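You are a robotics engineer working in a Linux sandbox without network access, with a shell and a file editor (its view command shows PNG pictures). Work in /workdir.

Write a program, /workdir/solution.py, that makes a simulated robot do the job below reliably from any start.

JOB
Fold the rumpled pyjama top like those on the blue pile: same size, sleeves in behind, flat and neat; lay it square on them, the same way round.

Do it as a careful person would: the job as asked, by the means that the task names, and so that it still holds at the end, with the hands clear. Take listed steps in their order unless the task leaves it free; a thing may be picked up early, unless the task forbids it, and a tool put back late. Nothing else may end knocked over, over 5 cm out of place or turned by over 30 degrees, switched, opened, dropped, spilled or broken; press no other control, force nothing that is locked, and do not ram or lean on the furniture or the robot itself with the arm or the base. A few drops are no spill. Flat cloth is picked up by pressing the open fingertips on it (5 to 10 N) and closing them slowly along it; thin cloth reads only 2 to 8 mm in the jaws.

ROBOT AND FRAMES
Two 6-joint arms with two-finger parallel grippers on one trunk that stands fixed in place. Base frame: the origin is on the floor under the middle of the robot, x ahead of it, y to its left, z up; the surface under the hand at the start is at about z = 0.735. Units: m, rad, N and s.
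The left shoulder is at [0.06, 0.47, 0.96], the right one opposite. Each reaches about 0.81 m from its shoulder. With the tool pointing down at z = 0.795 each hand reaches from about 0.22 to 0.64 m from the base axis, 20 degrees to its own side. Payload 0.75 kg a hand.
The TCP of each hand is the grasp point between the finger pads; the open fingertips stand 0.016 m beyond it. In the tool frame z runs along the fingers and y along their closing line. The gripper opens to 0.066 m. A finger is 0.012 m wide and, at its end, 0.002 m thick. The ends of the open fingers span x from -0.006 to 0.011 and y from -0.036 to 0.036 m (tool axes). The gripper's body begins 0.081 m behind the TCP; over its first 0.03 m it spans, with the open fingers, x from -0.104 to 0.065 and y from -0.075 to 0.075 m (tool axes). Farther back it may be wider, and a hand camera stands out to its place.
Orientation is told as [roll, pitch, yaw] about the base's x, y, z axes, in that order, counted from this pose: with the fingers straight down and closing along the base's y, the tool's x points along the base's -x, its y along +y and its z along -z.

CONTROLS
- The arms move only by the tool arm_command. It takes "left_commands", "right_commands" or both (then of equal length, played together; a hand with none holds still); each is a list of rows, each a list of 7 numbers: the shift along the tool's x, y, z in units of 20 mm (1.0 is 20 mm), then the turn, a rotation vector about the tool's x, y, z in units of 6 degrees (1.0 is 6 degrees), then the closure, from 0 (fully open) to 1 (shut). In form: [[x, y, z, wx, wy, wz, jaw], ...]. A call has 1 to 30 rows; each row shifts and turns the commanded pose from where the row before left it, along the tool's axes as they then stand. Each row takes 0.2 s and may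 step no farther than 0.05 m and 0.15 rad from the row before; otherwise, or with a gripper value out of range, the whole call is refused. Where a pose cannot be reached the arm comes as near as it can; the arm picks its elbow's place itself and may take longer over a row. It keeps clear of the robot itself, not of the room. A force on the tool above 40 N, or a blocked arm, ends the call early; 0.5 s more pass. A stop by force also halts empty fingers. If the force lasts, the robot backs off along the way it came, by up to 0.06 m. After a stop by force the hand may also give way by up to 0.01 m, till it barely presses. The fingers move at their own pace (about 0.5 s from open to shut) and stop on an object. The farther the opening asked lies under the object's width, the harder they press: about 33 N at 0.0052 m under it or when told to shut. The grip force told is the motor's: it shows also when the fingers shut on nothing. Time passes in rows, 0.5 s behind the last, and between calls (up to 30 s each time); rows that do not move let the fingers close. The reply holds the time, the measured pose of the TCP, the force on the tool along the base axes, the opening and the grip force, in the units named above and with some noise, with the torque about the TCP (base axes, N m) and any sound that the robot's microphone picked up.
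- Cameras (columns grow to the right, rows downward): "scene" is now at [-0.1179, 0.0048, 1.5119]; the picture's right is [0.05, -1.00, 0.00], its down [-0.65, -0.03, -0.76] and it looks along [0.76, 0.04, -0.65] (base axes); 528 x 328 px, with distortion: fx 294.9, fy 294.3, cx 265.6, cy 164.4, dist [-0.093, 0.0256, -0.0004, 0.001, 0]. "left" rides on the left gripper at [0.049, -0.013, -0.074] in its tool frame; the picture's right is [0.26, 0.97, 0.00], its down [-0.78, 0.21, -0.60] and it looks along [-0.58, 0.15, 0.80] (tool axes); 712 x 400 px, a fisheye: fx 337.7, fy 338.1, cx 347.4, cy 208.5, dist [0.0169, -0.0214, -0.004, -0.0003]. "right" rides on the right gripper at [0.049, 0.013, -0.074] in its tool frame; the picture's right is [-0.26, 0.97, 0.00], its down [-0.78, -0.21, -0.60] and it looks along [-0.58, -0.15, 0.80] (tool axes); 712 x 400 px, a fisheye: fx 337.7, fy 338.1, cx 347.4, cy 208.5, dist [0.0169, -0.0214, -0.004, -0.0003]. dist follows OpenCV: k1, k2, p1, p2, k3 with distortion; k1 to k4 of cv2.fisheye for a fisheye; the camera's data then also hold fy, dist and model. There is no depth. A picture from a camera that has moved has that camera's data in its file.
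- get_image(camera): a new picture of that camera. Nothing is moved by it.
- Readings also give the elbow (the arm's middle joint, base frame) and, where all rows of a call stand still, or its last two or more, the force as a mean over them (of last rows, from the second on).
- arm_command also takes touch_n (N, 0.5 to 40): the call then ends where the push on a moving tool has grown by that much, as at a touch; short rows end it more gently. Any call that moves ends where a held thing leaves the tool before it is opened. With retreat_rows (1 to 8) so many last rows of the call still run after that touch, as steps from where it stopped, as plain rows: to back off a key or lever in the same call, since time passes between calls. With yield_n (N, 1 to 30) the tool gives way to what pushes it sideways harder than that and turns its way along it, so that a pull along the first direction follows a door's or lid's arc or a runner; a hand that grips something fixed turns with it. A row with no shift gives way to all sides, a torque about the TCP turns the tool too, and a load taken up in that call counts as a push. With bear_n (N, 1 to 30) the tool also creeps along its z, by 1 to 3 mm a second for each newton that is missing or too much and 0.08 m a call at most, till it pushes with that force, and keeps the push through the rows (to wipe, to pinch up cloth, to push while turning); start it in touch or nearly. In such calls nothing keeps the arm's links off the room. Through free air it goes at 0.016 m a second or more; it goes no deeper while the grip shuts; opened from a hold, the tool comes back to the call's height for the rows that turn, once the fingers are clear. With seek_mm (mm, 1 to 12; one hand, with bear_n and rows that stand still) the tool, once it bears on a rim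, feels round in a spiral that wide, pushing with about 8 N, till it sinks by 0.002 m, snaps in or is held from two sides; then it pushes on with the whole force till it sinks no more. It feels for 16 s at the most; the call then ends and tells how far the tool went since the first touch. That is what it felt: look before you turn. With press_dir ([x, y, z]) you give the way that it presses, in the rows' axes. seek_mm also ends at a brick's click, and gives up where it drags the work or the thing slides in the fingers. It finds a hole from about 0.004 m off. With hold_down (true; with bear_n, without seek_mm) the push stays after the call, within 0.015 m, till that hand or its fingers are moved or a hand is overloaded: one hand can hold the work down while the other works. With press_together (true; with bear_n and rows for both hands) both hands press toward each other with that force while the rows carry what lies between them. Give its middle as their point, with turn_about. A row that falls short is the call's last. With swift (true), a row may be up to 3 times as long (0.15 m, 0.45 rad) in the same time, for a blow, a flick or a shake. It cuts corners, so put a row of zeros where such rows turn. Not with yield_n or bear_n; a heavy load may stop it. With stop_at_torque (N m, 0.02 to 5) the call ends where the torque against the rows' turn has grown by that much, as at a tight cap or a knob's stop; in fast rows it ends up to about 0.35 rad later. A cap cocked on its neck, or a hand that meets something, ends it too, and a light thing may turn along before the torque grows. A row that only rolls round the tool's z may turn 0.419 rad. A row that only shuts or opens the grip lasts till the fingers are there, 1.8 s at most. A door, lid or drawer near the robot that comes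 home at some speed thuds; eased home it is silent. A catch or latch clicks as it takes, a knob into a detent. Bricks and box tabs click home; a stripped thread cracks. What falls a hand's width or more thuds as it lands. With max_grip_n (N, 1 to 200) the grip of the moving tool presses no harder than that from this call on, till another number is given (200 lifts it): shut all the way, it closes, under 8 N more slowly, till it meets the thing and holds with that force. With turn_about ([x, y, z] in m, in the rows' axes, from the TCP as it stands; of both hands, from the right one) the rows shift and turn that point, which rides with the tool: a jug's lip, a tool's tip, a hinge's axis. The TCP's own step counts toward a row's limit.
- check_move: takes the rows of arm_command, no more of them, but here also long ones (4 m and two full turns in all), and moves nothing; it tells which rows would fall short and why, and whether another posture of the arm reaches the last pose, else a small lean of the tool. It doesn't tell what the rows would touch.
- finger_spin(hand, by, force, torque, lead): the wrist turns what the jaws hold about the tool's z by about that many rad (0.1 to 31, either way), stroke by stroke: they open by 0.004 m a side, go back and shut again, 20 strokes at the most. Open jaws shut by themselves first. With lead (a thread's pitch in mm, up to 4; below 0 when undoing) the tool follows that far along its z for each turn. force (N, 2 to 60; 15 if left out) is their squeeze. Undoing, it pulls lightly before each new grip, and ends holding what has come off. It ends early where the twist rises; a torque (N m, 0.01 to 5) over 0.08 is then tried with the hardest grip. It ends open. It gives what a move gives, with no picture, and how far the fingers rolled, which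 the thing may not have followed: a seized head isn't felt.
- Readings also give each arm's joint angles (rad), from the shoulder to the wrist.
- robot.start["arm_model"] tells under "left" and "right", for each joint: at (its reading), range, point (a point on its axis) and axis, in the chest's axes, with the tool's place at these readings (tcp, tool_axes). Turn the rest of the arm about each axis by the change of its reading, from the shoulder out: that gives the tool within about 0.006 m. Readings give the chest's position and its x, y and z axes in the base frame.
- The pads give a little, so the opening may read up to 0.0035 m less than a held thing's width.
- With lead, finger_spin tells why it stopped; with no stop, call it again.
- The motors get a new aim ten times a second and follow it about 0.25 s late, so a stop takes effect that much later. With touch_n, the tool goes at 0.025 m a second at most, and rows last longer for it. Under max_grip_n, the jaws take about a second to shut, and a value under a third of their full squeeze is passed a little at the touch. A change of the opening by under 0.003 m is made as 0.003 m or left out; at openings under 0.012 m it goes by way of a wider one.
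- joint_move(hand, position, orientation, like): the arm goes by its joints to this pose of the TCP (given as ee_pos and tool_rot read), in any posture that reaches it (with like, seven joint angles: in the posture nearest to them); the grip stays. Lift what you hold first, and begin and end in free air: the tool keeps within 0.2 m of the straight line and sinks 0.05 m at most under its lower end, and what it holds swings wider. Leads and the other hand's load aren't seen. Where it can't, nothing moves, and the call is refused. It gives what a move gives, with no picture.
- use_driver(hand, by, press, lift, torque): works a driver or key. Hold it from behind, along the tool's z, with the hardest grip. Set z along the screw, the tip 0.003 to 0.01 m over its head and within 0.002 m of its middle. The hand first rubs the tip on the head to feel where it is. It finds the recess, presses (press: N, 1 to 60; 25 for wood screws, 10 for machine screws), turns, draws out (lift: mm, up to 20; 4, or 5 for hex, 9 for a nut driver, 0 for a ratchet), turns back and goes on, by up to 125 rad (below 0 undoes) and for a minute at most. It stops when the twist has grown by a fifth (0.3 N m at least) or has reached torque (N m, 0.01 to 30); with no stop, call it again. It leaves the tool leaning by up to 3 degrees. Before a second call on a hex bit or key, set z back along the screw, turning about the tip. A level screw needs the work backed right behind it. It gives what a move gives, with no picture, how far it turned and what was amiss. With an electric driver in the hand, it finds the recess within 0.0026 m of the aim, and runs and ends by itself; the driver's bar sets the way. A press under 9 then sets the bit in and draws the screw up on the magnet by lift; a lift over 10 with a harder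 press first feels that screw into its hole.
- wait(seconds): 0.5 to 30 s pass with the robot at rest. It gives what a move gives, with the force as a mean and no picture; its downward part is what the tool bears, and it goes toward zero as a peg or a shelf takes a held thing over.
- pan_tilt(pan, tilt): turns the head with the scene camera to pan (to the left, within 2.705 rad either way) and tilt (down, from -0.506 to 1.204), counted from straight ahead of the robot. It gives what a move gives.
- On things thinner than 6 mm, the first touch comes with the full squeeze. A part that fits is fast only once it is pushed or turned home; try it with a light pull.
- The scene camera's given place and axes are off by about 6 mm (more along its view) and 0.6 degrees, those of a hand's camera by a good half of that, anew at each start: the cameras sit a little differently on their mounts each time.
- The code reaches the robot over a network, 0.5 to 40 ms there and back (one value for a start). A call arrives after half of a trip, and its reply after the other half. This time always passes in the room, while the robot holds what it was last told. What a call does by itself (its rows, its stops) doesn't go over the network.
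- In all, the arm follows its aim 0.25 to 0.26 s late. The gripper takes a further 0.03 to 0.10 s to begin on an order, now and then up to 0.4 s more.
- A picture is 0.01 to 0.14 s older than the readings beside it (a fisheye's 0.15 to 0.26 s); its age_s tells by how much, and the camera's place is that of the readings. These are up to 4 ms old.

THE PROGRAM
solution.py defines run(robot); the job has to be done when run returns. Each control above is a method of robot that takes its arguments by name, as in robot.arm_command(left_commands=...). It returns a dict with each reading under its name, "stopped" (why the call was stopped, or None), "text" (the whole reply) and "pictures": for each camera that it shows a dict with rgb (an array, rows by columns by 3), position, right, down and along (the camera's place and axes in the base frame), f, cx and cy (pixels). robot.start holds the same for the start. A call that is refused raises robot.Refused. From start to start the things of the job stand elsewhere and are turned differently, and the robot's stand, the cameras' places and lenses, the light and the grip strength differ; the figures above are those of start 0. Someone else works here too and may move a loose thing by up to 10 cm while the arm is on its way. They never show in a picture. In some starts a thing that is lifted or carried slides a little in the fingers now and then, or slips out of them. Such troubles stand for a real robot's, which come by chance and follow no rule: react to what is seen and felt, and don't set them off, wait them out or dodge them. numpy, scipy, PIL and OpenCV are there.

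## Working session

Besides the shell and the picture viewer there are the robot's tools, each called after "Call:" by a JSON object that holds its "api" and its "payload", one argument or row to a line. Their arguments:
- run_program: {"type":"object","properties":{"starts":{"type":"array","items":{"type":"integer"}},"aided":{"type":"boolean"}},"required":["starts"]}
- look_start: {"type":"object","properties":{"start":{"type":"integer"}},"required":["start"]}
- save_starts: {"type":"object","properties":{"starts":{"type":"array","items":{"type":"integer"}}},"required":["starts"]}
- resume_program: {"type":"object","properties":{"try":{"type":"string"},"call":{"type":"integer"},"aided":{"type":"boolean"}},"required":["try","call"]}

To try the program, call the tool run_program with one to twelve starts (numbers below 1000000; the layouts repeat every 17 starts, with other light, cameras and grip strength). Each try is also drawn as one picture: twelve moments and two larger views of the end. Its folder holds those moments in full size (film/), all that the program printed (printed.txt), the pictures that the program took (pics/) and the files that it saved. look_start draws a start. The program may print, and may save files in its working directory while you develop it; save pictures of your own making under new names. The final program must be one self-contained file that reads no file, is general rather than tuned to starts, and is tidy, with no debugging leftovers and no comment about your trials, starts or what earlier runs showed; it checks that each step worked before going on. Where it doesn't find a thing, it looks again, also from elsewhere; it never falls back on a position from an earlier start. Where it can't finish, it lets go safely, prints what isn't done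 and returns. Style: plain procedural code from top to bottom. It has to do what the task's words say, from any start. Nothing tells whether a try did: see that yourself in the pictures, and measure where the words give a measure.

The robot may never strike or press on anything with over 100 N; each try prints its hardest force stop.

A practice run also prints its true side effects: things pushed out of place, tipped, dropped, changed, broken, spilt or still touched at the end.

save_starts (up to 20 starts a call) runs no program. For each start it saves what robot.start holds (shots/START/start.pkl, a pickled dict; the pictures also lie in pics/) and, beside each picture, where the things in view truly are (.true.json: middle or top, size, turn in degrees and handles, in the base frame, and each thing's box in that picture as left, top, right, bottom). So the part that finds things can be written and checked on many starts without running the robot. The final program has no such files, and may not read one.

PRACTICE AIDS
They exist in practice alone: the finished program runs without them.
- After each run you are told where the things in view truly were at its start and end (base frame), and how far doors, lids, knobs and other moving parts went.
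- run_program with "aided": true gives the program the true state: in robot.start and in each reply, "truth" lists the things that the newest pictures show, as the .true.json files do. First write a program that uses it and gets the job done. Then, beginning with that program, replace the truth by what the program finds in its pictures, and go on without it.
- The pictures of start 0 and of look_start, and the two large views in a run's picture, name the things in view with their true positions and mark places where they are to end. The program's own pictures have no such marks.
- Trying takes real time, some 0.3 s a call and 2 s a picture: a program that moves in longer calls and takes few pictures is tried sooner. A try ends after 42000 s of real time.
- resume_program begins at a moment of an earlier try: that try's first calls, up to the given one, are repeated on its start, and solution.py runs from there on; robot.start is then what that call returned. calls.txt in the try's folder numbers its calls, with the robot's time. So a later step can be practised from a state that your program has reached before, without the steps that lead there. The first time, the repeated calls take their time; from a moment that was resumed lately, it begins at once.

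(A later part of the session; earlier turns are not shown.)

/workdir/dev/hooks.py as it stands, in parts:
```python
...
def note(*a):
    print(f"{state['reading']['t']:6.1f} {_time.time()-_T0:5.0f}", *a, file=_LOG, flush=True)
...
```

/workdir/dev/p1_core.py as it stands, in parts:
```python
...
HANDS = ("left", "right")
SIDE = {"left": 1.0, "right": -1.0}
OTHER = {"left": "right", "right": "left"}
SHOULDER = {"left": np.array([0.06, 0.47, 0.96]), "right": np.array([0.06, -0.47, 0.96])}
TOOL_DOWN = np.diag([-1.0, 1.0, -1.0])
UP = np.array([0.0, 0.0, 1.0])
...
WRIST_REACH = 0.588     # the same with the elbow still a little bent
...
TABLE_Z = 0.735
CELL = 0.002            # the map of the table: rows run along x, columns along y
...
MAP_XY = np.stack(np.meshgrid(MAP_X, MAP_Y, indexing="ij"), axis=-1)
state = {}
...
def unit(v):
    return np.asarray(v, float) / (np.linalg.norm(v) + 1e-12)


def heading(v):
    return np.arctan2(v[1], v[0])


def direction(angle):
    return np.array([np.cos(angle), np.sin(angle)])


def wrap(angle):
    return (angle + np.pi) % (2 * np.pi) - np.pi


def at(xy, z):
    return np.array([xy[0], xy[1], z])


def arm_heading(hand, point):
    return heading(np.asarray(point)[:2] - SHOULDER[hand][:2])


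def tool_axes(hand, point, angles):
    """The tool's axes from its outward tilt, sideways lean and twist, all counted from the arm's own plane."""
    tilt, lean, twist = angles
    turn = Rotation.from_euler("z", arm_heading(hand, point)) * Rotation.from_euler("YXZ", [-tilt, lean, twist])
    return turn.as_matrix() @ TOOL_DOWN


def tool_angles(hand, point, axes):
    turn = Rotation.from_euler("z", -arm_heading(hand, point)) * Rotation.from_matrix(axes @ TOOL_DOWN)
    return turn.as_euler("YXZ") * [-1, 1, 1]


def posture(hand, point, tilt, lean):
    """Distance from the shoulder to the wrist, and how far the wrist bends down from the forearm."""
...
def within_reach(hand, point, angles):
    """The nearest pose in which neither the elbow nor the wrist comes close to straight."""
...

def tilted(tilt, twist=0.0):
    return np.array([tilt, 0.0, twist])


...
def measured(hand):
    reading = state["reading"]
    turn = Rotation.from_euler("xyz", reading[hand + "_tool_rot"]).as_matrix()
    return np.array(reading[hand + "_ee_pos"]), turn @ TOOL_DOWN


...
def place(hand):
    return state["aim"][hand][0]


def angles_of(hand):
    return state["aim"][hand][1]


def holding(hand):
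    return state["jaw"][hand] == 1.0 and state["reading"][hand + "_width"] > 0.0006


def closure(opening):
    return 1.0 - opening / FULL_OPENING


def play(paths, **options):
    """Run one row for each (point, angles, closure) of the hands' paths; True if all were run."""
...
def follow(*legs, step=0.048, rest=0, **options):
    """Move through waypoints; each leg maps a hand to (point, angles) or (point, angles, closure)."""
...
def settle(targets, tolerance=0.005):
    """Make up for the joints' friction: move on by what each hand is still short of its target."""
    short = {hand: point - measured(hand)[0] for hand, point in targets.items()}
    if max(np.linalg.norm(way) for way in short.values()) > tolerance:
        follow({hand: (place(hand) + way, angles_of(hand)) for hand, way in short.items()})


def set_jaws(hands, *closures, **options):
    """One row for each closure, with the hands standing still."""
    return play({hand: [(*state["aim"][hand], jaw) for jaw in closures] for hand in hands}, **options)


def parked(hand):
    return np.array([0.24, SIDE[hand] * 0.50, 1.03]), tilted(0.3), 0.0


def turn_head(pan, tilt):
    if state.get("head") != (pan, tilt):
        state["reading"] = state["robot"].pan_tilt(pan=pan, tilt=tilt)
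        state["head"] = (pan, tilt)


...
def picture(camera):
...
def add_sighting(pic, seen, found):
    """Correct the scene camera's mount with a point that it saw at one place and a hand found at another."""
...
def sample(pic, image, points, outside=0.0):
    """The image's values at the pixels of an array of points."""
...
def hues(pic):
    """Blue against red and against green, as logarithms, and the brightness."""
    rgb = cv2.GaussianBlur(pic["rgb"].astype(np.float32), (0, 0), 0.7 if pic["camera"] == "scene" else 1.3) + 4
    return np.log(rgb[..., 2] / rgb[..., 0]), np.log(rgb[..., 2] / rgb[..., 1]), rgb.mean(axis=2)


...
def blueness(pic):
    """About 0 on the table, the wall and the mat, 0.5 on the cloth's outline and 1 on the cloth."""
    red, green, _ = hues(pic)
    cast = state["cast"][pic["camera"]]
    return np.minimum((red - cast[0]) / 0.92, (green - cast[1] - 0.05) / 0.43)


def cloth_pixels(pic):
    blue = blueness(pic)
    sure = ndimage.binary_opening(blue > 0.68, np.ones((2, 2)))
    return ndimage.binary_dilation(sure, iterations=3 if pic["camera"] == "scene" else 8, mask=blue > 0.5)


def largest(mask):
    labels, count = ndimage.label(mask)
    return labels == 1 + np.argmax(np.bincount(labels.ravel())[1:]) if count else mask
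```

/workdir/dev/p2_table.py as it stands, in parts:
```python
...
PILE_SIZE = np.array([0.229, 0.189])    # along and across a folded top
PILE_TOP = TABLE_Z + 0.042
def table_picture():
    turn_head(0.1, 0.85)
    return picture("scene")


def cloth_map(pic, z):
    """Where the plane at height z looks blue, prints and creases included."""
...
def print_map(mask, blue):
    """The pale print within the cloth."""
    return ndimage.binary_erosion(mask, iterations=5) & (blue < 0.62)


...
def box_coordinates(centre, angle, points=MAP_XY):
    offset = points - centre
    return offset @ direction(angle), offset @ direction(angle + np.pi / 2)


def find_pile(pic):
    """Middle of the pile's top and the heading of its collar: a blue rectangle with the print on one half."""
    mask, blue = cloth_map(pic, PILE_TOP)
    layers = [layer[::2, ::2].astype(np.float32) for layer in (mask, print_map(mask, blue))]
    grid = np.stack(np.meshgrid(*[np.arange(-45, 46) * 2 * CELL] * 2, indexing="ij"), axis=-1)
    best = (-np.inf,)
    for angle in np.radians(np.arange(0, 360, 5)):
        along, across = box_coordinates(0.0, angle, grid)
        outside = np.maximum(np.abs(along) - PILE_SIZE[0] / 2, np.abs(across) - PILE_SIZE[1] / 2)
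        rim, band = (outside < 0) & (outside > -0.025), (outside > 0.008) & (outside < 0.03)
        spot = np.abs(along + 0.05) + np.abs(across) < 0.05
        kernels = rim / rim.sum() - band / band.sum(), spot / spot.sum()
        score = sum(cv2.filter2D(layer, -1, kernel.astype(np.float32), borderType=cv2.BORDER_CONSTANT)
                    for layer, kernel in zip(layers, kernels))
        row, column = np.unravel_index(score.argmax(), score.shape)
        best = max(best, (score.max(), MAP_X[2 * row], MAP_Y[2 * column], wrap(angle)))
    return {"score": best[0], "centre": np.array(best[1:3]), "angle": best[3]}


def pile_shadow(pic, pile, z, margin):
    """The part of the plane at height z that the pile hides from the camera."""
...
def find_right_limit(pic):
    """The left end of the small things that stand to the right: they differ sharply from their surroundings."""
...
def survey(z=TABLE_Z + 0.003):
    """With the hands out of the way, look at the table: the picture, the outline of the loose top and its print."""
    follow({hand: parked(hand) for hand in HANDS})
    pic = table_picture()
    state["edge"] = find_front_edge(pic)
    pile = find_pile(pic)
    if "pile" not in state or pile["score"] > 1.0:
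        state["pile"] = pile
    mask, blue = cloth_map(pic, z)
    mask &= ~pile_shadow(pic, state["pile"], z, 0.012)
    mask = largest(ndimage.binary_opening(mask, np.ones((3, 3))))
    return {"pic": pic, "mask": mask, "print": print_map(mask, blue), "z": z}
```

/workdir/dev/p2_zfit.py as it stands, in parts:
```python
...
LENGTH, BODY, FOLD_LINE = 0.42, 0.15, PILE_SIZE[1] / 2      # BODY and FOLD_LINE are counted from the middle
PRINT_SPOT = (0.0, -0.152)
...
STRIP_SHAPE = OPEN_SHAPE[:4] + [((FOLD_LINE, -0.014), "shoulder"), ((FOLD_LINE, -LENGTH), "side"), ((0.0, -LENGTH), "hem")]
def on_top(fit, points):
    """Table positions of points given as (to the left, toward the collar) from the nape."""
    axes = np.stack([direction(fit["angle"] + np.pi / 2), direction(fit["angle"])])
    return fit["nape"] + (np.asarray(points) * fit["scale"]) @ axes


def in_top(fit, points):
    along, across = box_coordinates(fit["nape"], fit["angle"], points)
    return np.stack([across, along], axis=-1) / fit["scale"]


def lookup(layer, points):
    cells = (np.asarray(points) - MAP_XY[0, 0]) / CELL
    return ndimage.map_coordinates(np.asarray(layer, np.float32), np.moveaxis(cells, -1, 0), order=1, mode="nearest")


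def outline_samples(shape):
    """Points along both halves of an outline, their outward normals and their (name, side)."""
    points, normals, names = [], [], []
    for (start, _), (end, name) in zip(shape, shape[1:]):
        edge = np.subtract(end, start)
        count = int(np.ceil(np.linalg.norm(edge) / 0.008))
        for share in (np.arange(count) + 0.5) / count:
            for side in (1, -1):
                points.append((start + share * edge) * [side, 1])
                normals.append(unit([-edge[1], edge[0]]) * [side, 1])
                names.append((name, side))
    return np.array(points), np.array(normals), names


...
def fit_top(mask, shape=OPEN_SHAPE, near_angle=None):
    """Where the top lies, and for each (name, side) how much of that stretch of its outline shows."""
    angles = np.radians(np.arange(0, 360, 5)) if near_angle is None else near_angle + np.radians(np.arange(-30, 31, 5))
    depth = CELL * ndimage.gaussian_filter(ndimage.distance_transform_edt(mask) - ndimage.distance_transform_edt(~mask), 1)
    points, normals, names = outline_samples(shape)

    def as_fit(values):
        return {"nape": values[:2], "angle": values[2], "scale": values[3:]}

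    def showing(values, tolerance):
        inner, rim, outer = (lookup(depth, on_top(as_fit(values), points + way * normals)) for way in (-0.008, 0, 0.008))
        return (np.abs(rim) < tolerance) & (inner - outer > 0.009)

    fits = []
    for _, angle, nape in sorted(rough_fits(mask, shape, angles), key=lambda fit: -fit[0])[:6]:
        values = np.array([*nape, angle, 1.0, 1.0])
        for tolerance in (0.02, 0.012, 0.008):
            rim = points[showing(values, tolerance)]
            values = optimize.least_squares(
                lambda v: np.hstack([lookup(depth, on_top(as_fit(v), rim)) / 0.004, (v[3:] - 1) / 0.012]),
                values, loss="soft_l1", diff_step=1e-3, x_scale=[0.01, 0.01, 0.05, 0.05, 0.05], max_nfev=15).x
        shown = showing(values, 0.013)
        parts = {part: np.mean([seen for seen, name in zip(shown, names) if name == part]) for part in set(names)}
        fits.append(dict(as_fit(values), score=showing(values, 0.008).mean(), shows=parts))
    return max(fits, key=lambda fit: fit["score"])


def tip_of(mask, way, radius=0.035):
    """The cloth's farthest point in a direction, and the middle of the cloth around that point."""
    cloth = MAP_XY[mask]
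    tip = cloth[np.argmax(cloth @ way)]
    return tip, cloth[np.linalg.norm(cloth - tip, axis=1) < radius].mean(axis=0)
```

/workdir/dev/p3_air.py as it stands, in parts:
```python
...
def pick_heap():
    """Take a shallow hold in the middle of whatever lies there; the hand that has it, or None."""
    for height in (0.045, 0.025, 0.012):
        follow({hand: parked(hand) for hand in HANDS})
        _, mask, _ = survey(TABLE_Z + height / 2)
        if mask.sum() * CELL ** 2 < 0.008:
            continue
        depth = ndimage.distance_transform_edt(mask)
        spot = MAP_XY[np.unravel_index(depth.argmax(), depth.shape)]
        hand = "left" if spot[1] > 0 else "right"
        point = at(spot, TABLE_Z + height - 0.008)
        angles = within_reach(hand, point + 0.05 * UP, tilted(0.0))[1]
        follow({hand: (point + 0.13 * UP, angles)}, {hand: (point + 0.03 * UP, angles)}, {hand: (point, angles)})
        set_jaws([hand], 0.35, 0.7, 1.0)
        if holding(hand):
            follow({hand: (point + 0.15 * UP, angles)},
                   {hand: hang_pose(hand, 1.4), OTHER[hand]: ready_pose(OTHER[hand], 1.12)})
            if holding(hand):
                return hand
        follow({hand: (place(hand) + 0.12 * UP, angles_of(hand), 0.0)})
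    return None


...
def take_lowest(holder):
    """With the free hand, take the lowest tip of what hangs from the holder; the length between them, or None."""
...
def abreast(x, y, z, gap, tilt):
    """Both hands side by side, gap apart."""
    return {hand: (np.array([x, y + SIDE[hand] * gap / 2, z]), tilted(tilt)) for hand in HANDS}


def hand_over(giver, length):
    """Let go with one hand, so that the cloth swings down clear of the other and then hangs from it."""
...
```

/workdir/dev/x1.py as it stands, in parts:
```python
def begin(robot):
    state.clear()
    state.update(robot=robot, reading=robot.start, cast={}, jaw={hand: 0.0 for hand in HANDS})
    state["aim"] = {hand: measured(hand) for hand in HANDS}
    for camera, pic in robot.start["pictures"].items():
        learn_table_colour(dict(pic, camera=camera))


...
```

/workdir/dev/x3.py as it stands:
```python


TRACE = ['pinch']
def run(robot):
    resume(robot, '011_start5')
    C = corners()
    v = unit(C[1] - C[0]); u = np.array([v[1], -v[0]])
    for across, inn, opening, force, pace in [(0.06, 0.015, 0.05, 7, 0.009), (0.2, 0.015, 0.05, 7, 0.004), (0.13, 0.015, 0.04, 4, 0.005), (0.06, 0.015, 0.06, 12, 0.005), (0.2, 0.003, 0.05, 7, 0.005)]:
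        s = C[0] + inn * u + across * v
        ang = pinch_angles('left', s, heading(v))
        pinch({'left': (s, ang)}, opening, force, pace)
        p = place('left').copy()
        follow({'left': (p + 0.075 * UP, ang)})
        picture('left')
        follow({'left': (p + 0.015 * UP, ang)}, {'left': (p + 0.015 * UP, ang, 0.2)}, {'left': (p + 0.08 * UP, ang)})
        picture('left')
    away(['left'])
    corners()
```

```bash
cd /workdir/dev; mkdir -p old/v1; cp p*.py x*.py old/v1/; mv x1.py x2.py x3.py old/
python3 - <<'E'
import re
s=open('p1_core.py').read()
s=s.replace('''    sure = ndimage.binary_opening(blue > 0.68, np.ones((2, 2)))
    return ndimage.binary_dilation(sure, iterations=3 if pic["camera"] == "scene" else 8, mask=blue > 0.5)
''','''    sure = ndimage.binary_opening(blue > 0.68, np.ones((2, 2)))
    shaded = ndimage.binary_opening(blue > 0.46, np.ones((3, 3)))
    return ndimage.binary_dilation(sure, iterations=25, mask=shaded)
''')
s=s.replace('''def tilted(tilt, twist=0.0):
    return np.array([tilt, 0.0, twist])
''','''def tilted(tilt):
    return np.array([tilt, 0.0, 0.0])


def leaning(hand, point, yaw, pitch, toward):
    """The angles of a tool that is turned by yaw and whose fingers lean by pitch toward a heading."""
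    turn = Rotation.from_rotvec(pitch * at(direction(toward - np.pi / 2), 0.0)) * Rotation.from_euler("z", yaw)
    return tool_angles(hand, point, turn.as_matrix() @ TOOL_DOWN)
''')
open('p1_core.py','w').write(s)

s=open('p2_table.py').read()
s=s.replace('''    return {"score": best[0], "centre": np.array(best[1:3]), "angle": best[3]}
''','''    return {"score": best[0], "centre": np.array(best[1:3]), "angle": best[3]}
''')
s=s.replace('''    mask, blue = cloth_map(pic, z)
    mask &= ~pile_shadow(pic, state["pile"], z, 0.012)
    mask = largest(ndimage.binary_opening(mask, np.ones((3, 3))))
    return {"pic": pic, "mask": mask, "print": print_map(mask, blue), "z": z}
''','''    corners = [state["pile"]["centre"][1] + along * np.sin(state["pile"]["angle"]) + across * np.cos(state["pile"]["angle"])
               for along, across in PILE_SIZE / 2 * [[1, 1], [1, -1], [-1, 1], [-1, -1]]]
    state["lane"] = (find_right_limit(pic), min(corners))
    mask, blue = cloth_map(pic, z)
    hidden = pile_shadow(pic, state["pile"], z, 0.012)
    mask = largest(ndimage.binary_opening(mask & ~hidden, np.ones((3, 3))))
    return {"pic": pic, "mask": mask, "print": print_map(mask, blue), "hidden": hidden, "z": z}
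''')
open('p2_table.py','w').write(s)

s=open('p2_zfit.py').read()
s=s.replace('''def outline_samples(shape):''','''def depth_in(mask):
    """The distance from the outline: above 0 inside, below 0 outside."""
    return CELL * ndimage.gaussian_filter(ndimage.distance_transform_edt(mask) - ndimage.distance_transform_edt(~mask), 1)


def outline_samples(shape):''')
s=s.replace('''    depth = CELL * ndimage.gaussian_filter(ndimage.distance_transform_edt(mask) - ndimage.distance_transform_edt(~mask), 1)
    points, normals''','''    depth = depth_in(mask)
    points, normals''')
s+='''

def best_side(fit):
    """The side of the top whose outline shows best, and how well its worst stretch does."""
    showing = {side: [fit["shows"][part, side] for part in ("shoulder", "sleeve", "side")] for side in (1, -1)}
    side = max(showing, key=lambda side: sum(showing[side]))
    return side, min(showing[side])


def face_up(view, fit):
    near = np.linalg.norm(in_top(fit, MAP_XY[view["print"]]) - PRINT_SPOT, axis=1) < 0.05
    return near.sum() * CELL ** 2 > 0.0004
'''
open('p2_zfit.py','w').write(s)

s=open('p3_air.py').read()
s=s.replace('''        follow({hand: parked(hand) for hand in HANDS})
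        _, mask, _ = survey(TABLE_Z + height / 2)
''','''        mask = survey(TABLE_Z + height / 2)["mask"]
''')
s=s.replace('''hand = "left" if spot[1] > 0 else "right"''','''hand = "left" if np.linalg.norm(spot - SHOULDER["left"][:2]) < 0.7 or spot[1] > 0 else "right"''')
s+='''

def sleeve_hand():
    """Which hand has a sleeve, if the top hangs flat between that sleeve and the opposite corner of the hem."""
    turn_head(0.0, 0.52)
    pic = picture("scene")
    held = {hand: measured(hand)[0] for hand in HANDS}
    middle = (held["left"] + held["right"]) / 2
    drop, y = MAP_XY[..., 0] - 0.3, MAP_XY[..., 1]
    plane = np.dstack([np.full(y.shape, middle[0] + 0.02), y, middle[2] - drop])
    mask = ndimage.binary_fill_holes(sample(pic, cloth_pixels(pic), plane) > 0.5)
    fit = fit_top(largest(mask & (drop < 0.38) & (y < held["left"][1]) & (y > held["right"][1])))
    if fit["score"] < 0.3:
        return None
    return "left" if fit["nape"][1] > middle[1] else "right"


def let_go():
    set_jaws(HANDS, 0.3)
    follow({hand: (place(hand) + [-0.02, 0.0, 0.1], angles_of(hand)) for hand in HANDS})


def lay_diagonally(sleeve, gap):
    """Draw the stretched top onto the table toward the robot, the sleeve ending nearest to it."""
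    right, left = state["lane"]
    right -= 0.04 * (sleeve == "left")
    hem_y = np.clip((right + left) / 2 - SIDE[sleeve] * 0.22, right + 0.02, left - 0.025)
    hem = np.array([state["edge"] + 0.15, hem_y])
    back = direction(SIDE[sleeve] * 0.35)
    ends = {OTHER[sleeve]: hem, sleeve: hem + gap * SIDE[sleeve] * direction(heading(back) + np.pi / 2)}
    legs = [{hand: (at(end + way * back, TABLE_Z + height), tilted(tilt)) for hand, end in ends.items()}
            for way, height, tilt in ((0.33, 0.35, 1.1), (0.05, 0.075, 0.6), (0.0, 0.045, 0.4))]
    follow(*legs)
    let_go()


def spread_heap():
    """Hang the top from its lowest tips in turn till it is held across its diagonal, and lay it down so."""
    holder = pick_heap()
    length = take_lowest(holder) if holder else None
    for _ in range(4):
        if length is None:
            break
        if length > 0.44:
            follow(abreast(0.5, -0.04, 1.22, length + 0.015, 1.2), rest=2)
            sleeve = sleeve_hand()
            if sleeve and all(holding(hand) for hand in HANDS):
                lay_diagonally(sleeve, length + 0.015)
                return
        holder = hand_over(holder, length)
        length = take_lowest(holder)
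    put_down()


def put_down():
    """Lower whatever the hands hold onto the free part of the table and let go."""
    holders = [hand for hand in HANDS if holding(hand)]
    if holders:
        poses = abreast(state["edge"] + 0.17, np.mean(state["lane"]), TABLE_Z + 0.1, 0.3 * (len(holders) - 1), 0.5)
        follow({hand: poses[hand] if hand in holders else parked(hand) for hand in HANDS})
        set_jaws(holders, 0.0)
        follow({hand: (place(hand) + 0.12 * UP, angles_of(hand)) for hand in holders})
'''
open('p3_air.py','w').write(s)
E
cat > p4_pinch.py <<'E'


# ---------------------------------------------------------------- pinching cloth off the table

WIGGLE = 0.0012         # a row that only shuts the grip would wait for the fingers
FINGERTIP = np.array([0.0025, 0.0, 0.016])      # between the ends of the fingers, in the tool's axes


def tip_pose(hand, spot, height, yaw, pitch, toward):
    """The pose that puts the fingertips at this height over the spot."""
    tips = at(spot, TABLE_Z + height)
    angles = within_reach(hand, tips + FINGERTIP[2] * UP, leaning(hand, tips, yaw, pitch, toward))[1]
    return tips - tool_axes(hand, tips, angles) @ FINGERTIP, angles


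def plan_grip(hand, spot, closing, leeway=0.0, yaw_near=None):
    """The most upright grip with level fingertips that closes along a heading, or None if out of reach."""
    point = at(spot, TABLE_Z + 0.035)
    yaw_near = arm_heading(hand, point) if yaw_near is None else yaw_near
    for miss in sorted(np.arange(-leeway, leeway + 0.01, 0.1), key=abs):
        yaw = yaw_near + wrap(2 * (closing + np.pi / 2 - yaw_near)) / 2 + miss
        outward = np.cos(yaw - arm_heading(hand, point)) > 0
        for pitch in np.arange(0.0, 0.75, 0.02) if outward else -np.arange(0.0, 0.5, 0.02):
            if posture(hand, point, *leaning(hand, point, yaw, pitch, yaw)[:2])[0] < WRIST_REACH - 0.008:
                return {"spot": np.array(spot), "yaw": yaw, "pitch": pitch}
    return None


def grip_pose(hand, grip, height, shift=0.0):
    return tip_pose(hand, grip["spot"] + shift, height, grip["yaw"], grip["pitch"], grip["yaw"])


def hand_offset(hand, view, spot):
    """How far the hand's own camera finds the cloth around a spot from where the scene camera saw it."""
    pic = picture(hand)
    light = hues(pic)[2]
    lit = ndimage.binary_erosion(light > 0.28 * np.percentile(light, 90), iterations=4)
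    wide = np.stack(np.meshgrid(*[np.arange(-120, 121) * 0.001] * 2, indexing="ij"), axis=-1)
    near = wide[35:-35, 35:-35]
    points = np.dstack([spot + near, np.full(near.shape[:2], view["z"])])
    blue = sample(pic, blueness(pic), points)
    usable = (sample(pic, lit, points) > 0.9) & (lookup(ndimage.binary_dilation(view["hidden"], iterations=8), spot + near) < 0.5)
    seen = usable * ((blue > 0.6) * 1.0 - (blue < 0.25)) * np.exp(-(near ** 2).sum(axis=-1) / 0.08 ** 2)
    known = np.clip(lookup(depth_in(view["mask"]), spot + wide) / 0.004, -1, 1)
    shifts = wide[85:-85, 85:-85]
    score = cv2.matchTemplate(known.astype(np.float32), seen.astype(np.float32), cv2.TM_CCORR)
    score -= 0.25 * ((shifts / 0.001) ** 2).sum(axis=-1)
    best = np.unravel_index(score.argmax(), score.shape)
    return -shifts[best] if score[best] > 0.75 * np.abs(seen).sum() else None


def pinch(grips, view, opening, keep=None):
    """Press the open fingertips on the cloth and close them slowly; the finger on the side `keep` stands still."""
    jaw = closure(opening)
    follow({hand: (*grip_pose(hand, grip, 0.13), jaw) for hand, grip in grips.items()},
           {hand: grip_pose(hand, grip, 0.045) for hand, grip in grips.items()}, rest=1)
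    for hand, grip in grips.items():
        offset = hand_offset(hand, view, grip["spot"])
        if offset is None:
            return False
        add_sighting(view["pic"], at(grip["spot"], view["z"]), at(grip["spot"] + offset, view["z"]))
        grip["spot"] = grip["spot"] + offset
    short = {hand: place(hand) - measured(hand)[0] for hand in grips}
    poses = {hand: grip_pose(hand, grip, 0.016) for hand, grip in grips.items()}
    follow({hand: (point + short[hand], angles) for hand, (point, angles) in poses.items()}, step=0.02)
    settle({hand: at(point, measured(hand)[0][2]) for hand, (point, _) in poses.items()}, 0.004)
    widths = [opening] * 6 + list(np.arange(opening - 0.008, 0.012, -0.008)) + [0.0]
    paths = {}
    for hand in grips:
        axes = measured(hand)[1]
        drift = np.zeros(3) if keep is None else np.sign(axes[:2, 1] @ keep) * axes[:, 1] * [0.5, 0.5, 0.0]
        paths[hand] = [(place(hand) + (opening - width) * drift + WIGGLE * axes[:, 0] * (row > 4 and (len(widths) - row) % 2 == 0),
                        angles_of(hand), closure(width)) for row, width in enumerate(widths)]
    down = unit(sum(-measured(hand)[1][2] for hand in grips))
    play(paths, bear_n=7.0, press_dir=[float(v) for v in down])
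    for hand, grip in grips.items():
        state["aim"][hand] = (at(place(hand), measured(hand)[0][2] - 0.008), angles_of(hand))
        grip["spot"] = (measured(hand)[0] + measured(hand)[1] @ FINGERTIP)[:2]
    return all(holding(hand) for hand in grips)


def back_off(hands):
    """Open the fingers and rise clear of the cloth."""
    set_jaws(hands, 0.3)
    follow({hand: (place(hand) + 0.12 * UP, angles_of(hand)) for hand in hands})
E
cat > p5_fold.py <<'E'


# ---------------------------------------------------------------- folding

HALF_FOLD = 0.012 - PILE_SIZE[0]        # counted from the nape toward the collar
HEM_INSET, SHOULDER_INSET = 0.018, 0.042
EDGE_OPENING, EDGE_INSET = 0.036, 0.025


def hands_for(collar_spot, hem_spot):
    """The hand for the collar's end and the hand for the hem's end."""
    return HANDS if collar_spot[1] > hem_spot[1] else HANDS[::-1]


def turn_over(view, fit, side):
    """Lift the top by one fold line and draw it onto the table: it lies turned over, with that side folded onto it."""
    across = fit["angle"] + np.pi / 2
    shoulder = on_top(fit, (side * FOLD_LINE, -SHOULDER_INSET))
    hem, hem_closing = on_top(fit, (side * FOLD_LINE, HEM_INSET - LENGTH)), across
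    if fit["shows"]["hem", side] < 0.7:
        corner = on_top(fit, (side * BODY, -LENGTH))
        tip, inner = tip_of(view["mask"] & (np.linalg.norm(MAP_XY - corner, axis=-1) < 0.09), unit(corner - fit["nape"]), 0.05)
        hem, hem_closing = tip + 0.032 * unit(inner - tip), heading(inner - tip)
    collar_hand, hem_hand = hands_for(shoulder, hem)
    grips = {collar_hand: plan_grip(collar_hand, shoulder, across, 1.5), hem_hand: plan_grip(hem_hand, hem, hem_closing, 1.5)}
    if None in grips.values():
        return False
    if not pinch(grips, view, 0.05):
        back_off(HANDS)
        return True
    gap = np.linalg.norm(grips["left"]["spot"] - grips["right"]["spot"]) + 0.008
    right, left = state["lane"]
    hem_y = min(left - 0.035, 0.21) if hem_hand == "left" else np.clip(left - gap - 0.075, right + 0.02, -0.21)
    ys = {hem_hand: hem_y, collar_hand: hem_y - SIDE[hem_hand] * gap}
    course = heading(grips["left"]["spot"] - grips["right"]["spot"]) - np.pi / 2
    yaws = {hand: np.pi / 2 * np.sign(np.sin(grip["yaw"] - course)) for hand, grip in grips.items()}

    def hold(x, height, pitch):
        return {hand: tip_pose(hand, (x, ys[hand]), height, yaws[hand], pitch, 0.0) for hand in HANDS}
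    follow({hand: grip_pose(hand, grip, 0.1) for hand, grip in grips.items()}, hold(0.52, 0.46, 0.9), rest=2)
    if not all(holding(hand) for hand in HANDS):
        put_down()
        return True
    note_view()
    end = state["edge"] + 0.045
    follow(hold(end + 0.38, 0.37, 1.1), hold(end + 0.04, 0.05, 0.45), hold(end, 0.018, 0.35))
    let_go()
    return True


def fold_side(view, fit, side):
    """Fold the open side over the back, by its sleeve and its corner of the hem."""
    across = fit["angle"] + np.pi / 2
    inward = -side * direction(across)
    hem = (side * (BODY - EDGE_INSET), HEM_INSET - LENGTH)
    sleeve_hand, hem_hand = hands_for(fit["nape"], on_top(fit, hem))
    for sleeve in np.linspace((side * 0.205, -0.108), (side * 0.16, -0.085), 4):
        grips = {sleeve_hand: plan_grip(sleeve_hand, on_top(fit, sleeve), across, 0.7),
                 hem_hand: plan_grip(hem_hand, on_top(fit, hem), across, 0.7)}
        if None not in grips.values():
            break
    else:
        return False
    if not pinch(grips, view, EDGE_OPENING, inward):
        back_off(HANDS)
        return True
    radius = {hand: abs(point[0]) - EDGE_OPENING / 2 - FOLD_LINE for hand, point in ((sleeve_hand, sleeve), (hem_hand, hem))}

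    def arc(angle, beyond=0.0, lift=0.02):
        return {hand: tip_pose(hand, grip["spot"] + (radius[hand] * (1 - np.cos(angle)) + beyond) * inward,
                               0.8 * radius[hand] * np.sin(angle) + lift, grip["yaw"], 0.5 * angle / np.pi, heading(-inward))
                for hand, grip in grips.items()}
    follow(*[arc(angle, 0.0, 0.03) for angle in np.linspace(0.6, 2.6, 4)], arc(np.pi, 0.008), step=0.03)
    settle({hand: point for hand, (point, _) in arc(np.pi, 0.008).items()})
    note_view(HANDS)
    set_jaws(HANDS, closure(0.024))
    follow({hand: (place(hand) + at(0.05 * inward, 0.005), angles_of(hand)) for hand in HANDS},
           {hand: (place(hand) + at(0.06 * inward, 0.12), angles_of(hand)) for hand in HANDS}, step=0.03)
    return True


def in_reach(hand, spot):
    return np.linalg.norm(spot - SHOULDER[hand][:2]) < 0.67


def fold_in_half(view, fit):
    """Lay the hem onto the collar's end, first drawing the top nearer if that end is out of reach."""
    along = direction(fit["angle"])
    hem = on_top(fit, (0.0, EDGE_INSET - LENGTH))
    hand = hands_for(fit["nape"], hem)[1]
    grip = plan_grip(hand, hem, fit["angle"], 0.3)
    if grip is None:
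        return False
    if not pinch({hand: grip}, view, EDGE_OPENING, along):
        back_off([hand])
        return True
    radius = HALF_FOLD + LENGTH - EDGE_INSET - EDGE_OPENING / 2
    start = grip["spot"]
    draw = next((way for way in np.arange(0.0, 0.16, 0.01) if in_reach(hand, start + (2 * radius - way) * along)), 0.16)
    if draw:
        follow({hand: grip_pose(hand, grip, 0.075, 0.012 * along)}, {hand: grip_pose(hand, grip, 0.07, -draw * along)}, step=0.03)
        beside = np.abs(in_top(fit, MAP_XY)[..., 0]) < FOLD_LINE
        beside &= np.abs(in_top(fit, MAP_XY)[..., 1] + 0.1) < 0.15
        ends = [np.percentile(MAP_XY[mask & beside] @ along, 1) for mask in (view["mask"], cloth_map(table_picture(), view["z"])[0])]
        ends = [np.percentile(MAP_XY[mask & beside] @ along, 99) for mask in (view["mask"], cloth_map(table_picture(), view["z"])[0])]
        start = start + (ends[1] - ends[0]) * along

    def arc(angle):
        return tip_pose(hand, start + radius * (1 - np.cos(angle)) * along, 0.72 * radius * np.sin(angle) + 0.025, grip["yaw"], 0.0, 0.0)
    follow(*[{hand: arc(angle)} for angle in np.linspace(0.7, np.pi, 6)], step=0.035)
    settle({hand: arc(np.pi)[0]})
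    note_view([hand])
    set_jaws([hand], closure(0.024))
    follow({hand: (place(hand) + at(0.03 * along, 0.01), angles_of(hand))},
           {hand: (place(hand) + at(0.02 * along, 0.13), angles_of(hand))}, step=0.03)
    return True
E
sed -i '/beside\] @ along, 1) for mask/d' p5_fold.py
cat > p6_pile.py <<'E'


# ---------------------------------------------------------------- onto the pile

def find_packet(mask, near_angle):
    """The rectangle around the folded top: its middle, its heading, its size and how well the top fills it."""
    cloth = MAP_XY[mask]
    boxes = []
    for angle in near_angle + np.radians(np.arange(-25, 26)):
        ends = np.percentile(np.stack(box_coordinates(0.0, angle, cloth)), [1, 99], axis=1)
        size = (ends[1] - ends[0]) / 0.98
        middle = ends.mean(axis=0) @ np.stack([direction(angle), direction(angle + np.pi / 2)])
        boxes.append({"centre": middle, "angle": angle, "size": size, "fill": len(cloth) * CELL ** 2 / size.prod()})
    return max(boxes, key=lambda box: box["fill"])


def print_centre(pic, near, z):
    """The middle of the pale print near a spot, on a top that lies at height z; None if it doesn't show."""
    grid = np.stack(np.meshgrid(*[np.arange(-70, 71) * 0.001] * 2, indexing="ij"), axis=-1)
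    points = np.dstack([near + grid, np.full(grid.shape[:2], z)])
    blue, light = sample(pic, blueness(pic), points), sample(pic, hues(pic)[2], points)
    if (blue > 0.7).mean() < 0.2:
        return None
    pale = (blue > 0.12) & (blue < 0.6) & (light > 1.15 * np.median(light[blue > 0.7]))
    pale &= ndimage.binary_closing(blue > 0.7, iterations=12)
    if pale.sum() < 300:
        return None
    corners = cv2.minAreaRect(np.argwhere(largest(ndimage.binary_closing(pale, iterations=4))).astype(np.float32))
    return near + (np.array(corners[0]) - 70) * 0.001


def sight_pile(view):
    """Look at the pile's print from close by, so that the scene camera tells its place as the left hand finds it."""
    pile = state["pile"]
    seen = print_centre(view["pic"], pile["centre"] - 0.05 * direction(pile["angle"]), PILE_TOP)
    if seen is None:
        return
    yaw = pile["angle"] - np.pi / 2
    follow({"left": (*tip_pose("left", seen, 0.2, yaw, 0.0, 0.0), 0.0)}, {"left": tip_pose("left", seen, 0.11, yaw, 0.0, 0.0)}, rest=1)
    found = print_centre(picture("left"), seen, PILE_TOP)
    if found is not None:
        for _ in range(3):
            add_sighting(view["pic"], at(seen, PILE_TOP), at(found, PILE_TOP))
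    follow({"left": tip_pose("left", seen, 0.2, yaw, 0.0, 0.0)})


def carry_to_pile(view, packet):
    """Lift the folded top by its fold, turn its front the pile's way and draw it onto the pile from beyond."""
    hand, along = "left", direction(packet["angle"])
    fold = packet["centre"] - packet["size"][0] / 2 * along
    grip = plan_grip(hand, fold + 0.01 * along, packet["angle"], 0.2, packet["angle"] + np.pi / 2)
    if grip is None:
        return False
    if not pinch({hand: grip}, view, 0.05, along):
        back_off([hand])
        return True
    note_view([hand])
    pile = state["pile"]
    yaw, ahead = pile["angle"] - np.pi / 2, direction(pile["angle"])
    follow({hand: grip_pose(hand, grip, 0.14, 0.05 * along)}, {hand: grip_pose(hand, grip, 0.3, 0.1 * along)})
    follow({hand: tip_pose(hand, (0.52, -0.02), 0.32, yaw, 0.4, pile["angle"])}, rest=2)
    if not holding(hand):
        return True
    pic = table_picture()
    spot = print_centre(pic, find_pile(pic)["centre"] - 0.05 * ahead, PILE_TOP)
    centre = pile["centre"] if spot is None else spot + 0.05 * ahead

    def over_pile(way, height, pitch):
        return {hand: tip_pose(hand, centre + (way - PILE_SIZE[0] / 2) * ahead, PILE_TOP - TABLE_Z + height, yaw, pitch, pile["angle"])}
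    follow(over_pile(0.27, 0.25, 1.0), rest=2)
    note_view()
    follow(over_pile(0.26, 0.2, 1.0), over_pile(0.06, 0.05, 0.7), over_pile(0.02, 0.02, 0.6), step=0.03)
    settle({hand: over_pile(0.02, 0.02, 0.6)[hand][0]})
    note_view([hand])
    set_jaws([hand], closure(0.035))
    follow({hand: (place(hand) + at(-0.02 * ahead, 0.06), angles_of(hand))}, {hand: (place(hand) + at(-0.02 * ahead, 0.14), angles_of(hand))})
    return True
E
cat > x4.py <<'E'


TRACE = ['pick_heap', 'lowest_from_hand', 'take_lowest', 'sleeve_hand', 'hand_offset', 'pinch', 'turn_over', 'fold_side', 'fold_in_half', 'find_packet', 'print_centre', 'carry_to_pile']
def note_view(hands=()):
    picture('scene')
    for h in hands: picture(h)
def tell(fit):
    note('fit', f"{fit['score']:.2f}", fit['nape'], round(np.degrees(fit['angle'])), fit['scale'], {f'{k[0][:3]}{k[1]}': round(float(v), 1) for k, v in sorted(fit['shows'].items())}, 'lane', np.array(state['lane']), 'mount', state['mount'])
def rest_of_job():
    turned = 0
    for _ in range(6):
        view = survey()
        fit = fit_top(view['mask']); tell(fit)
        side, quality = best_side(fit)
        up = face_up(view, fit)
        note('side', side, quality, 'up', up)
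        if quality < 0.4:
            note('bad fit'); return
        if turned and not up and fit['shows']['hem', side] > 0.7:
            break
        if not turn_over(view, fit, side): return
        turned += 1
    else:
        return
    if not fold_side(view, fit, side): return
    view = survey()
    fit = fit_top(view['mask'], STRIP_SHAPE, fit['angle']); tell(fit)
    if not fold_in_half(view, fit): return
    view = survey()
    sight_pile(view)
    view = survey(TABLE_Z + 0.008)
    packet = find_packet(view['mask'], fit['angle'])
    carry_to_pile(view, packet)
    survey()
def run(robot):
    begin(robot)
    spread_heap()
    rest_of_job()
E
./build.sh x4.py; grep -n "def hands_for" -A3 p5_fold.py
```

```text
10:def hands_for(collar_spot, hem_spot):
11-    """The hand for the collar's end and the hand for the hem's end."""
12-    return HANDS if collar_spot[1] > hem_spot[1] else HANDS[::-1]
13-
```

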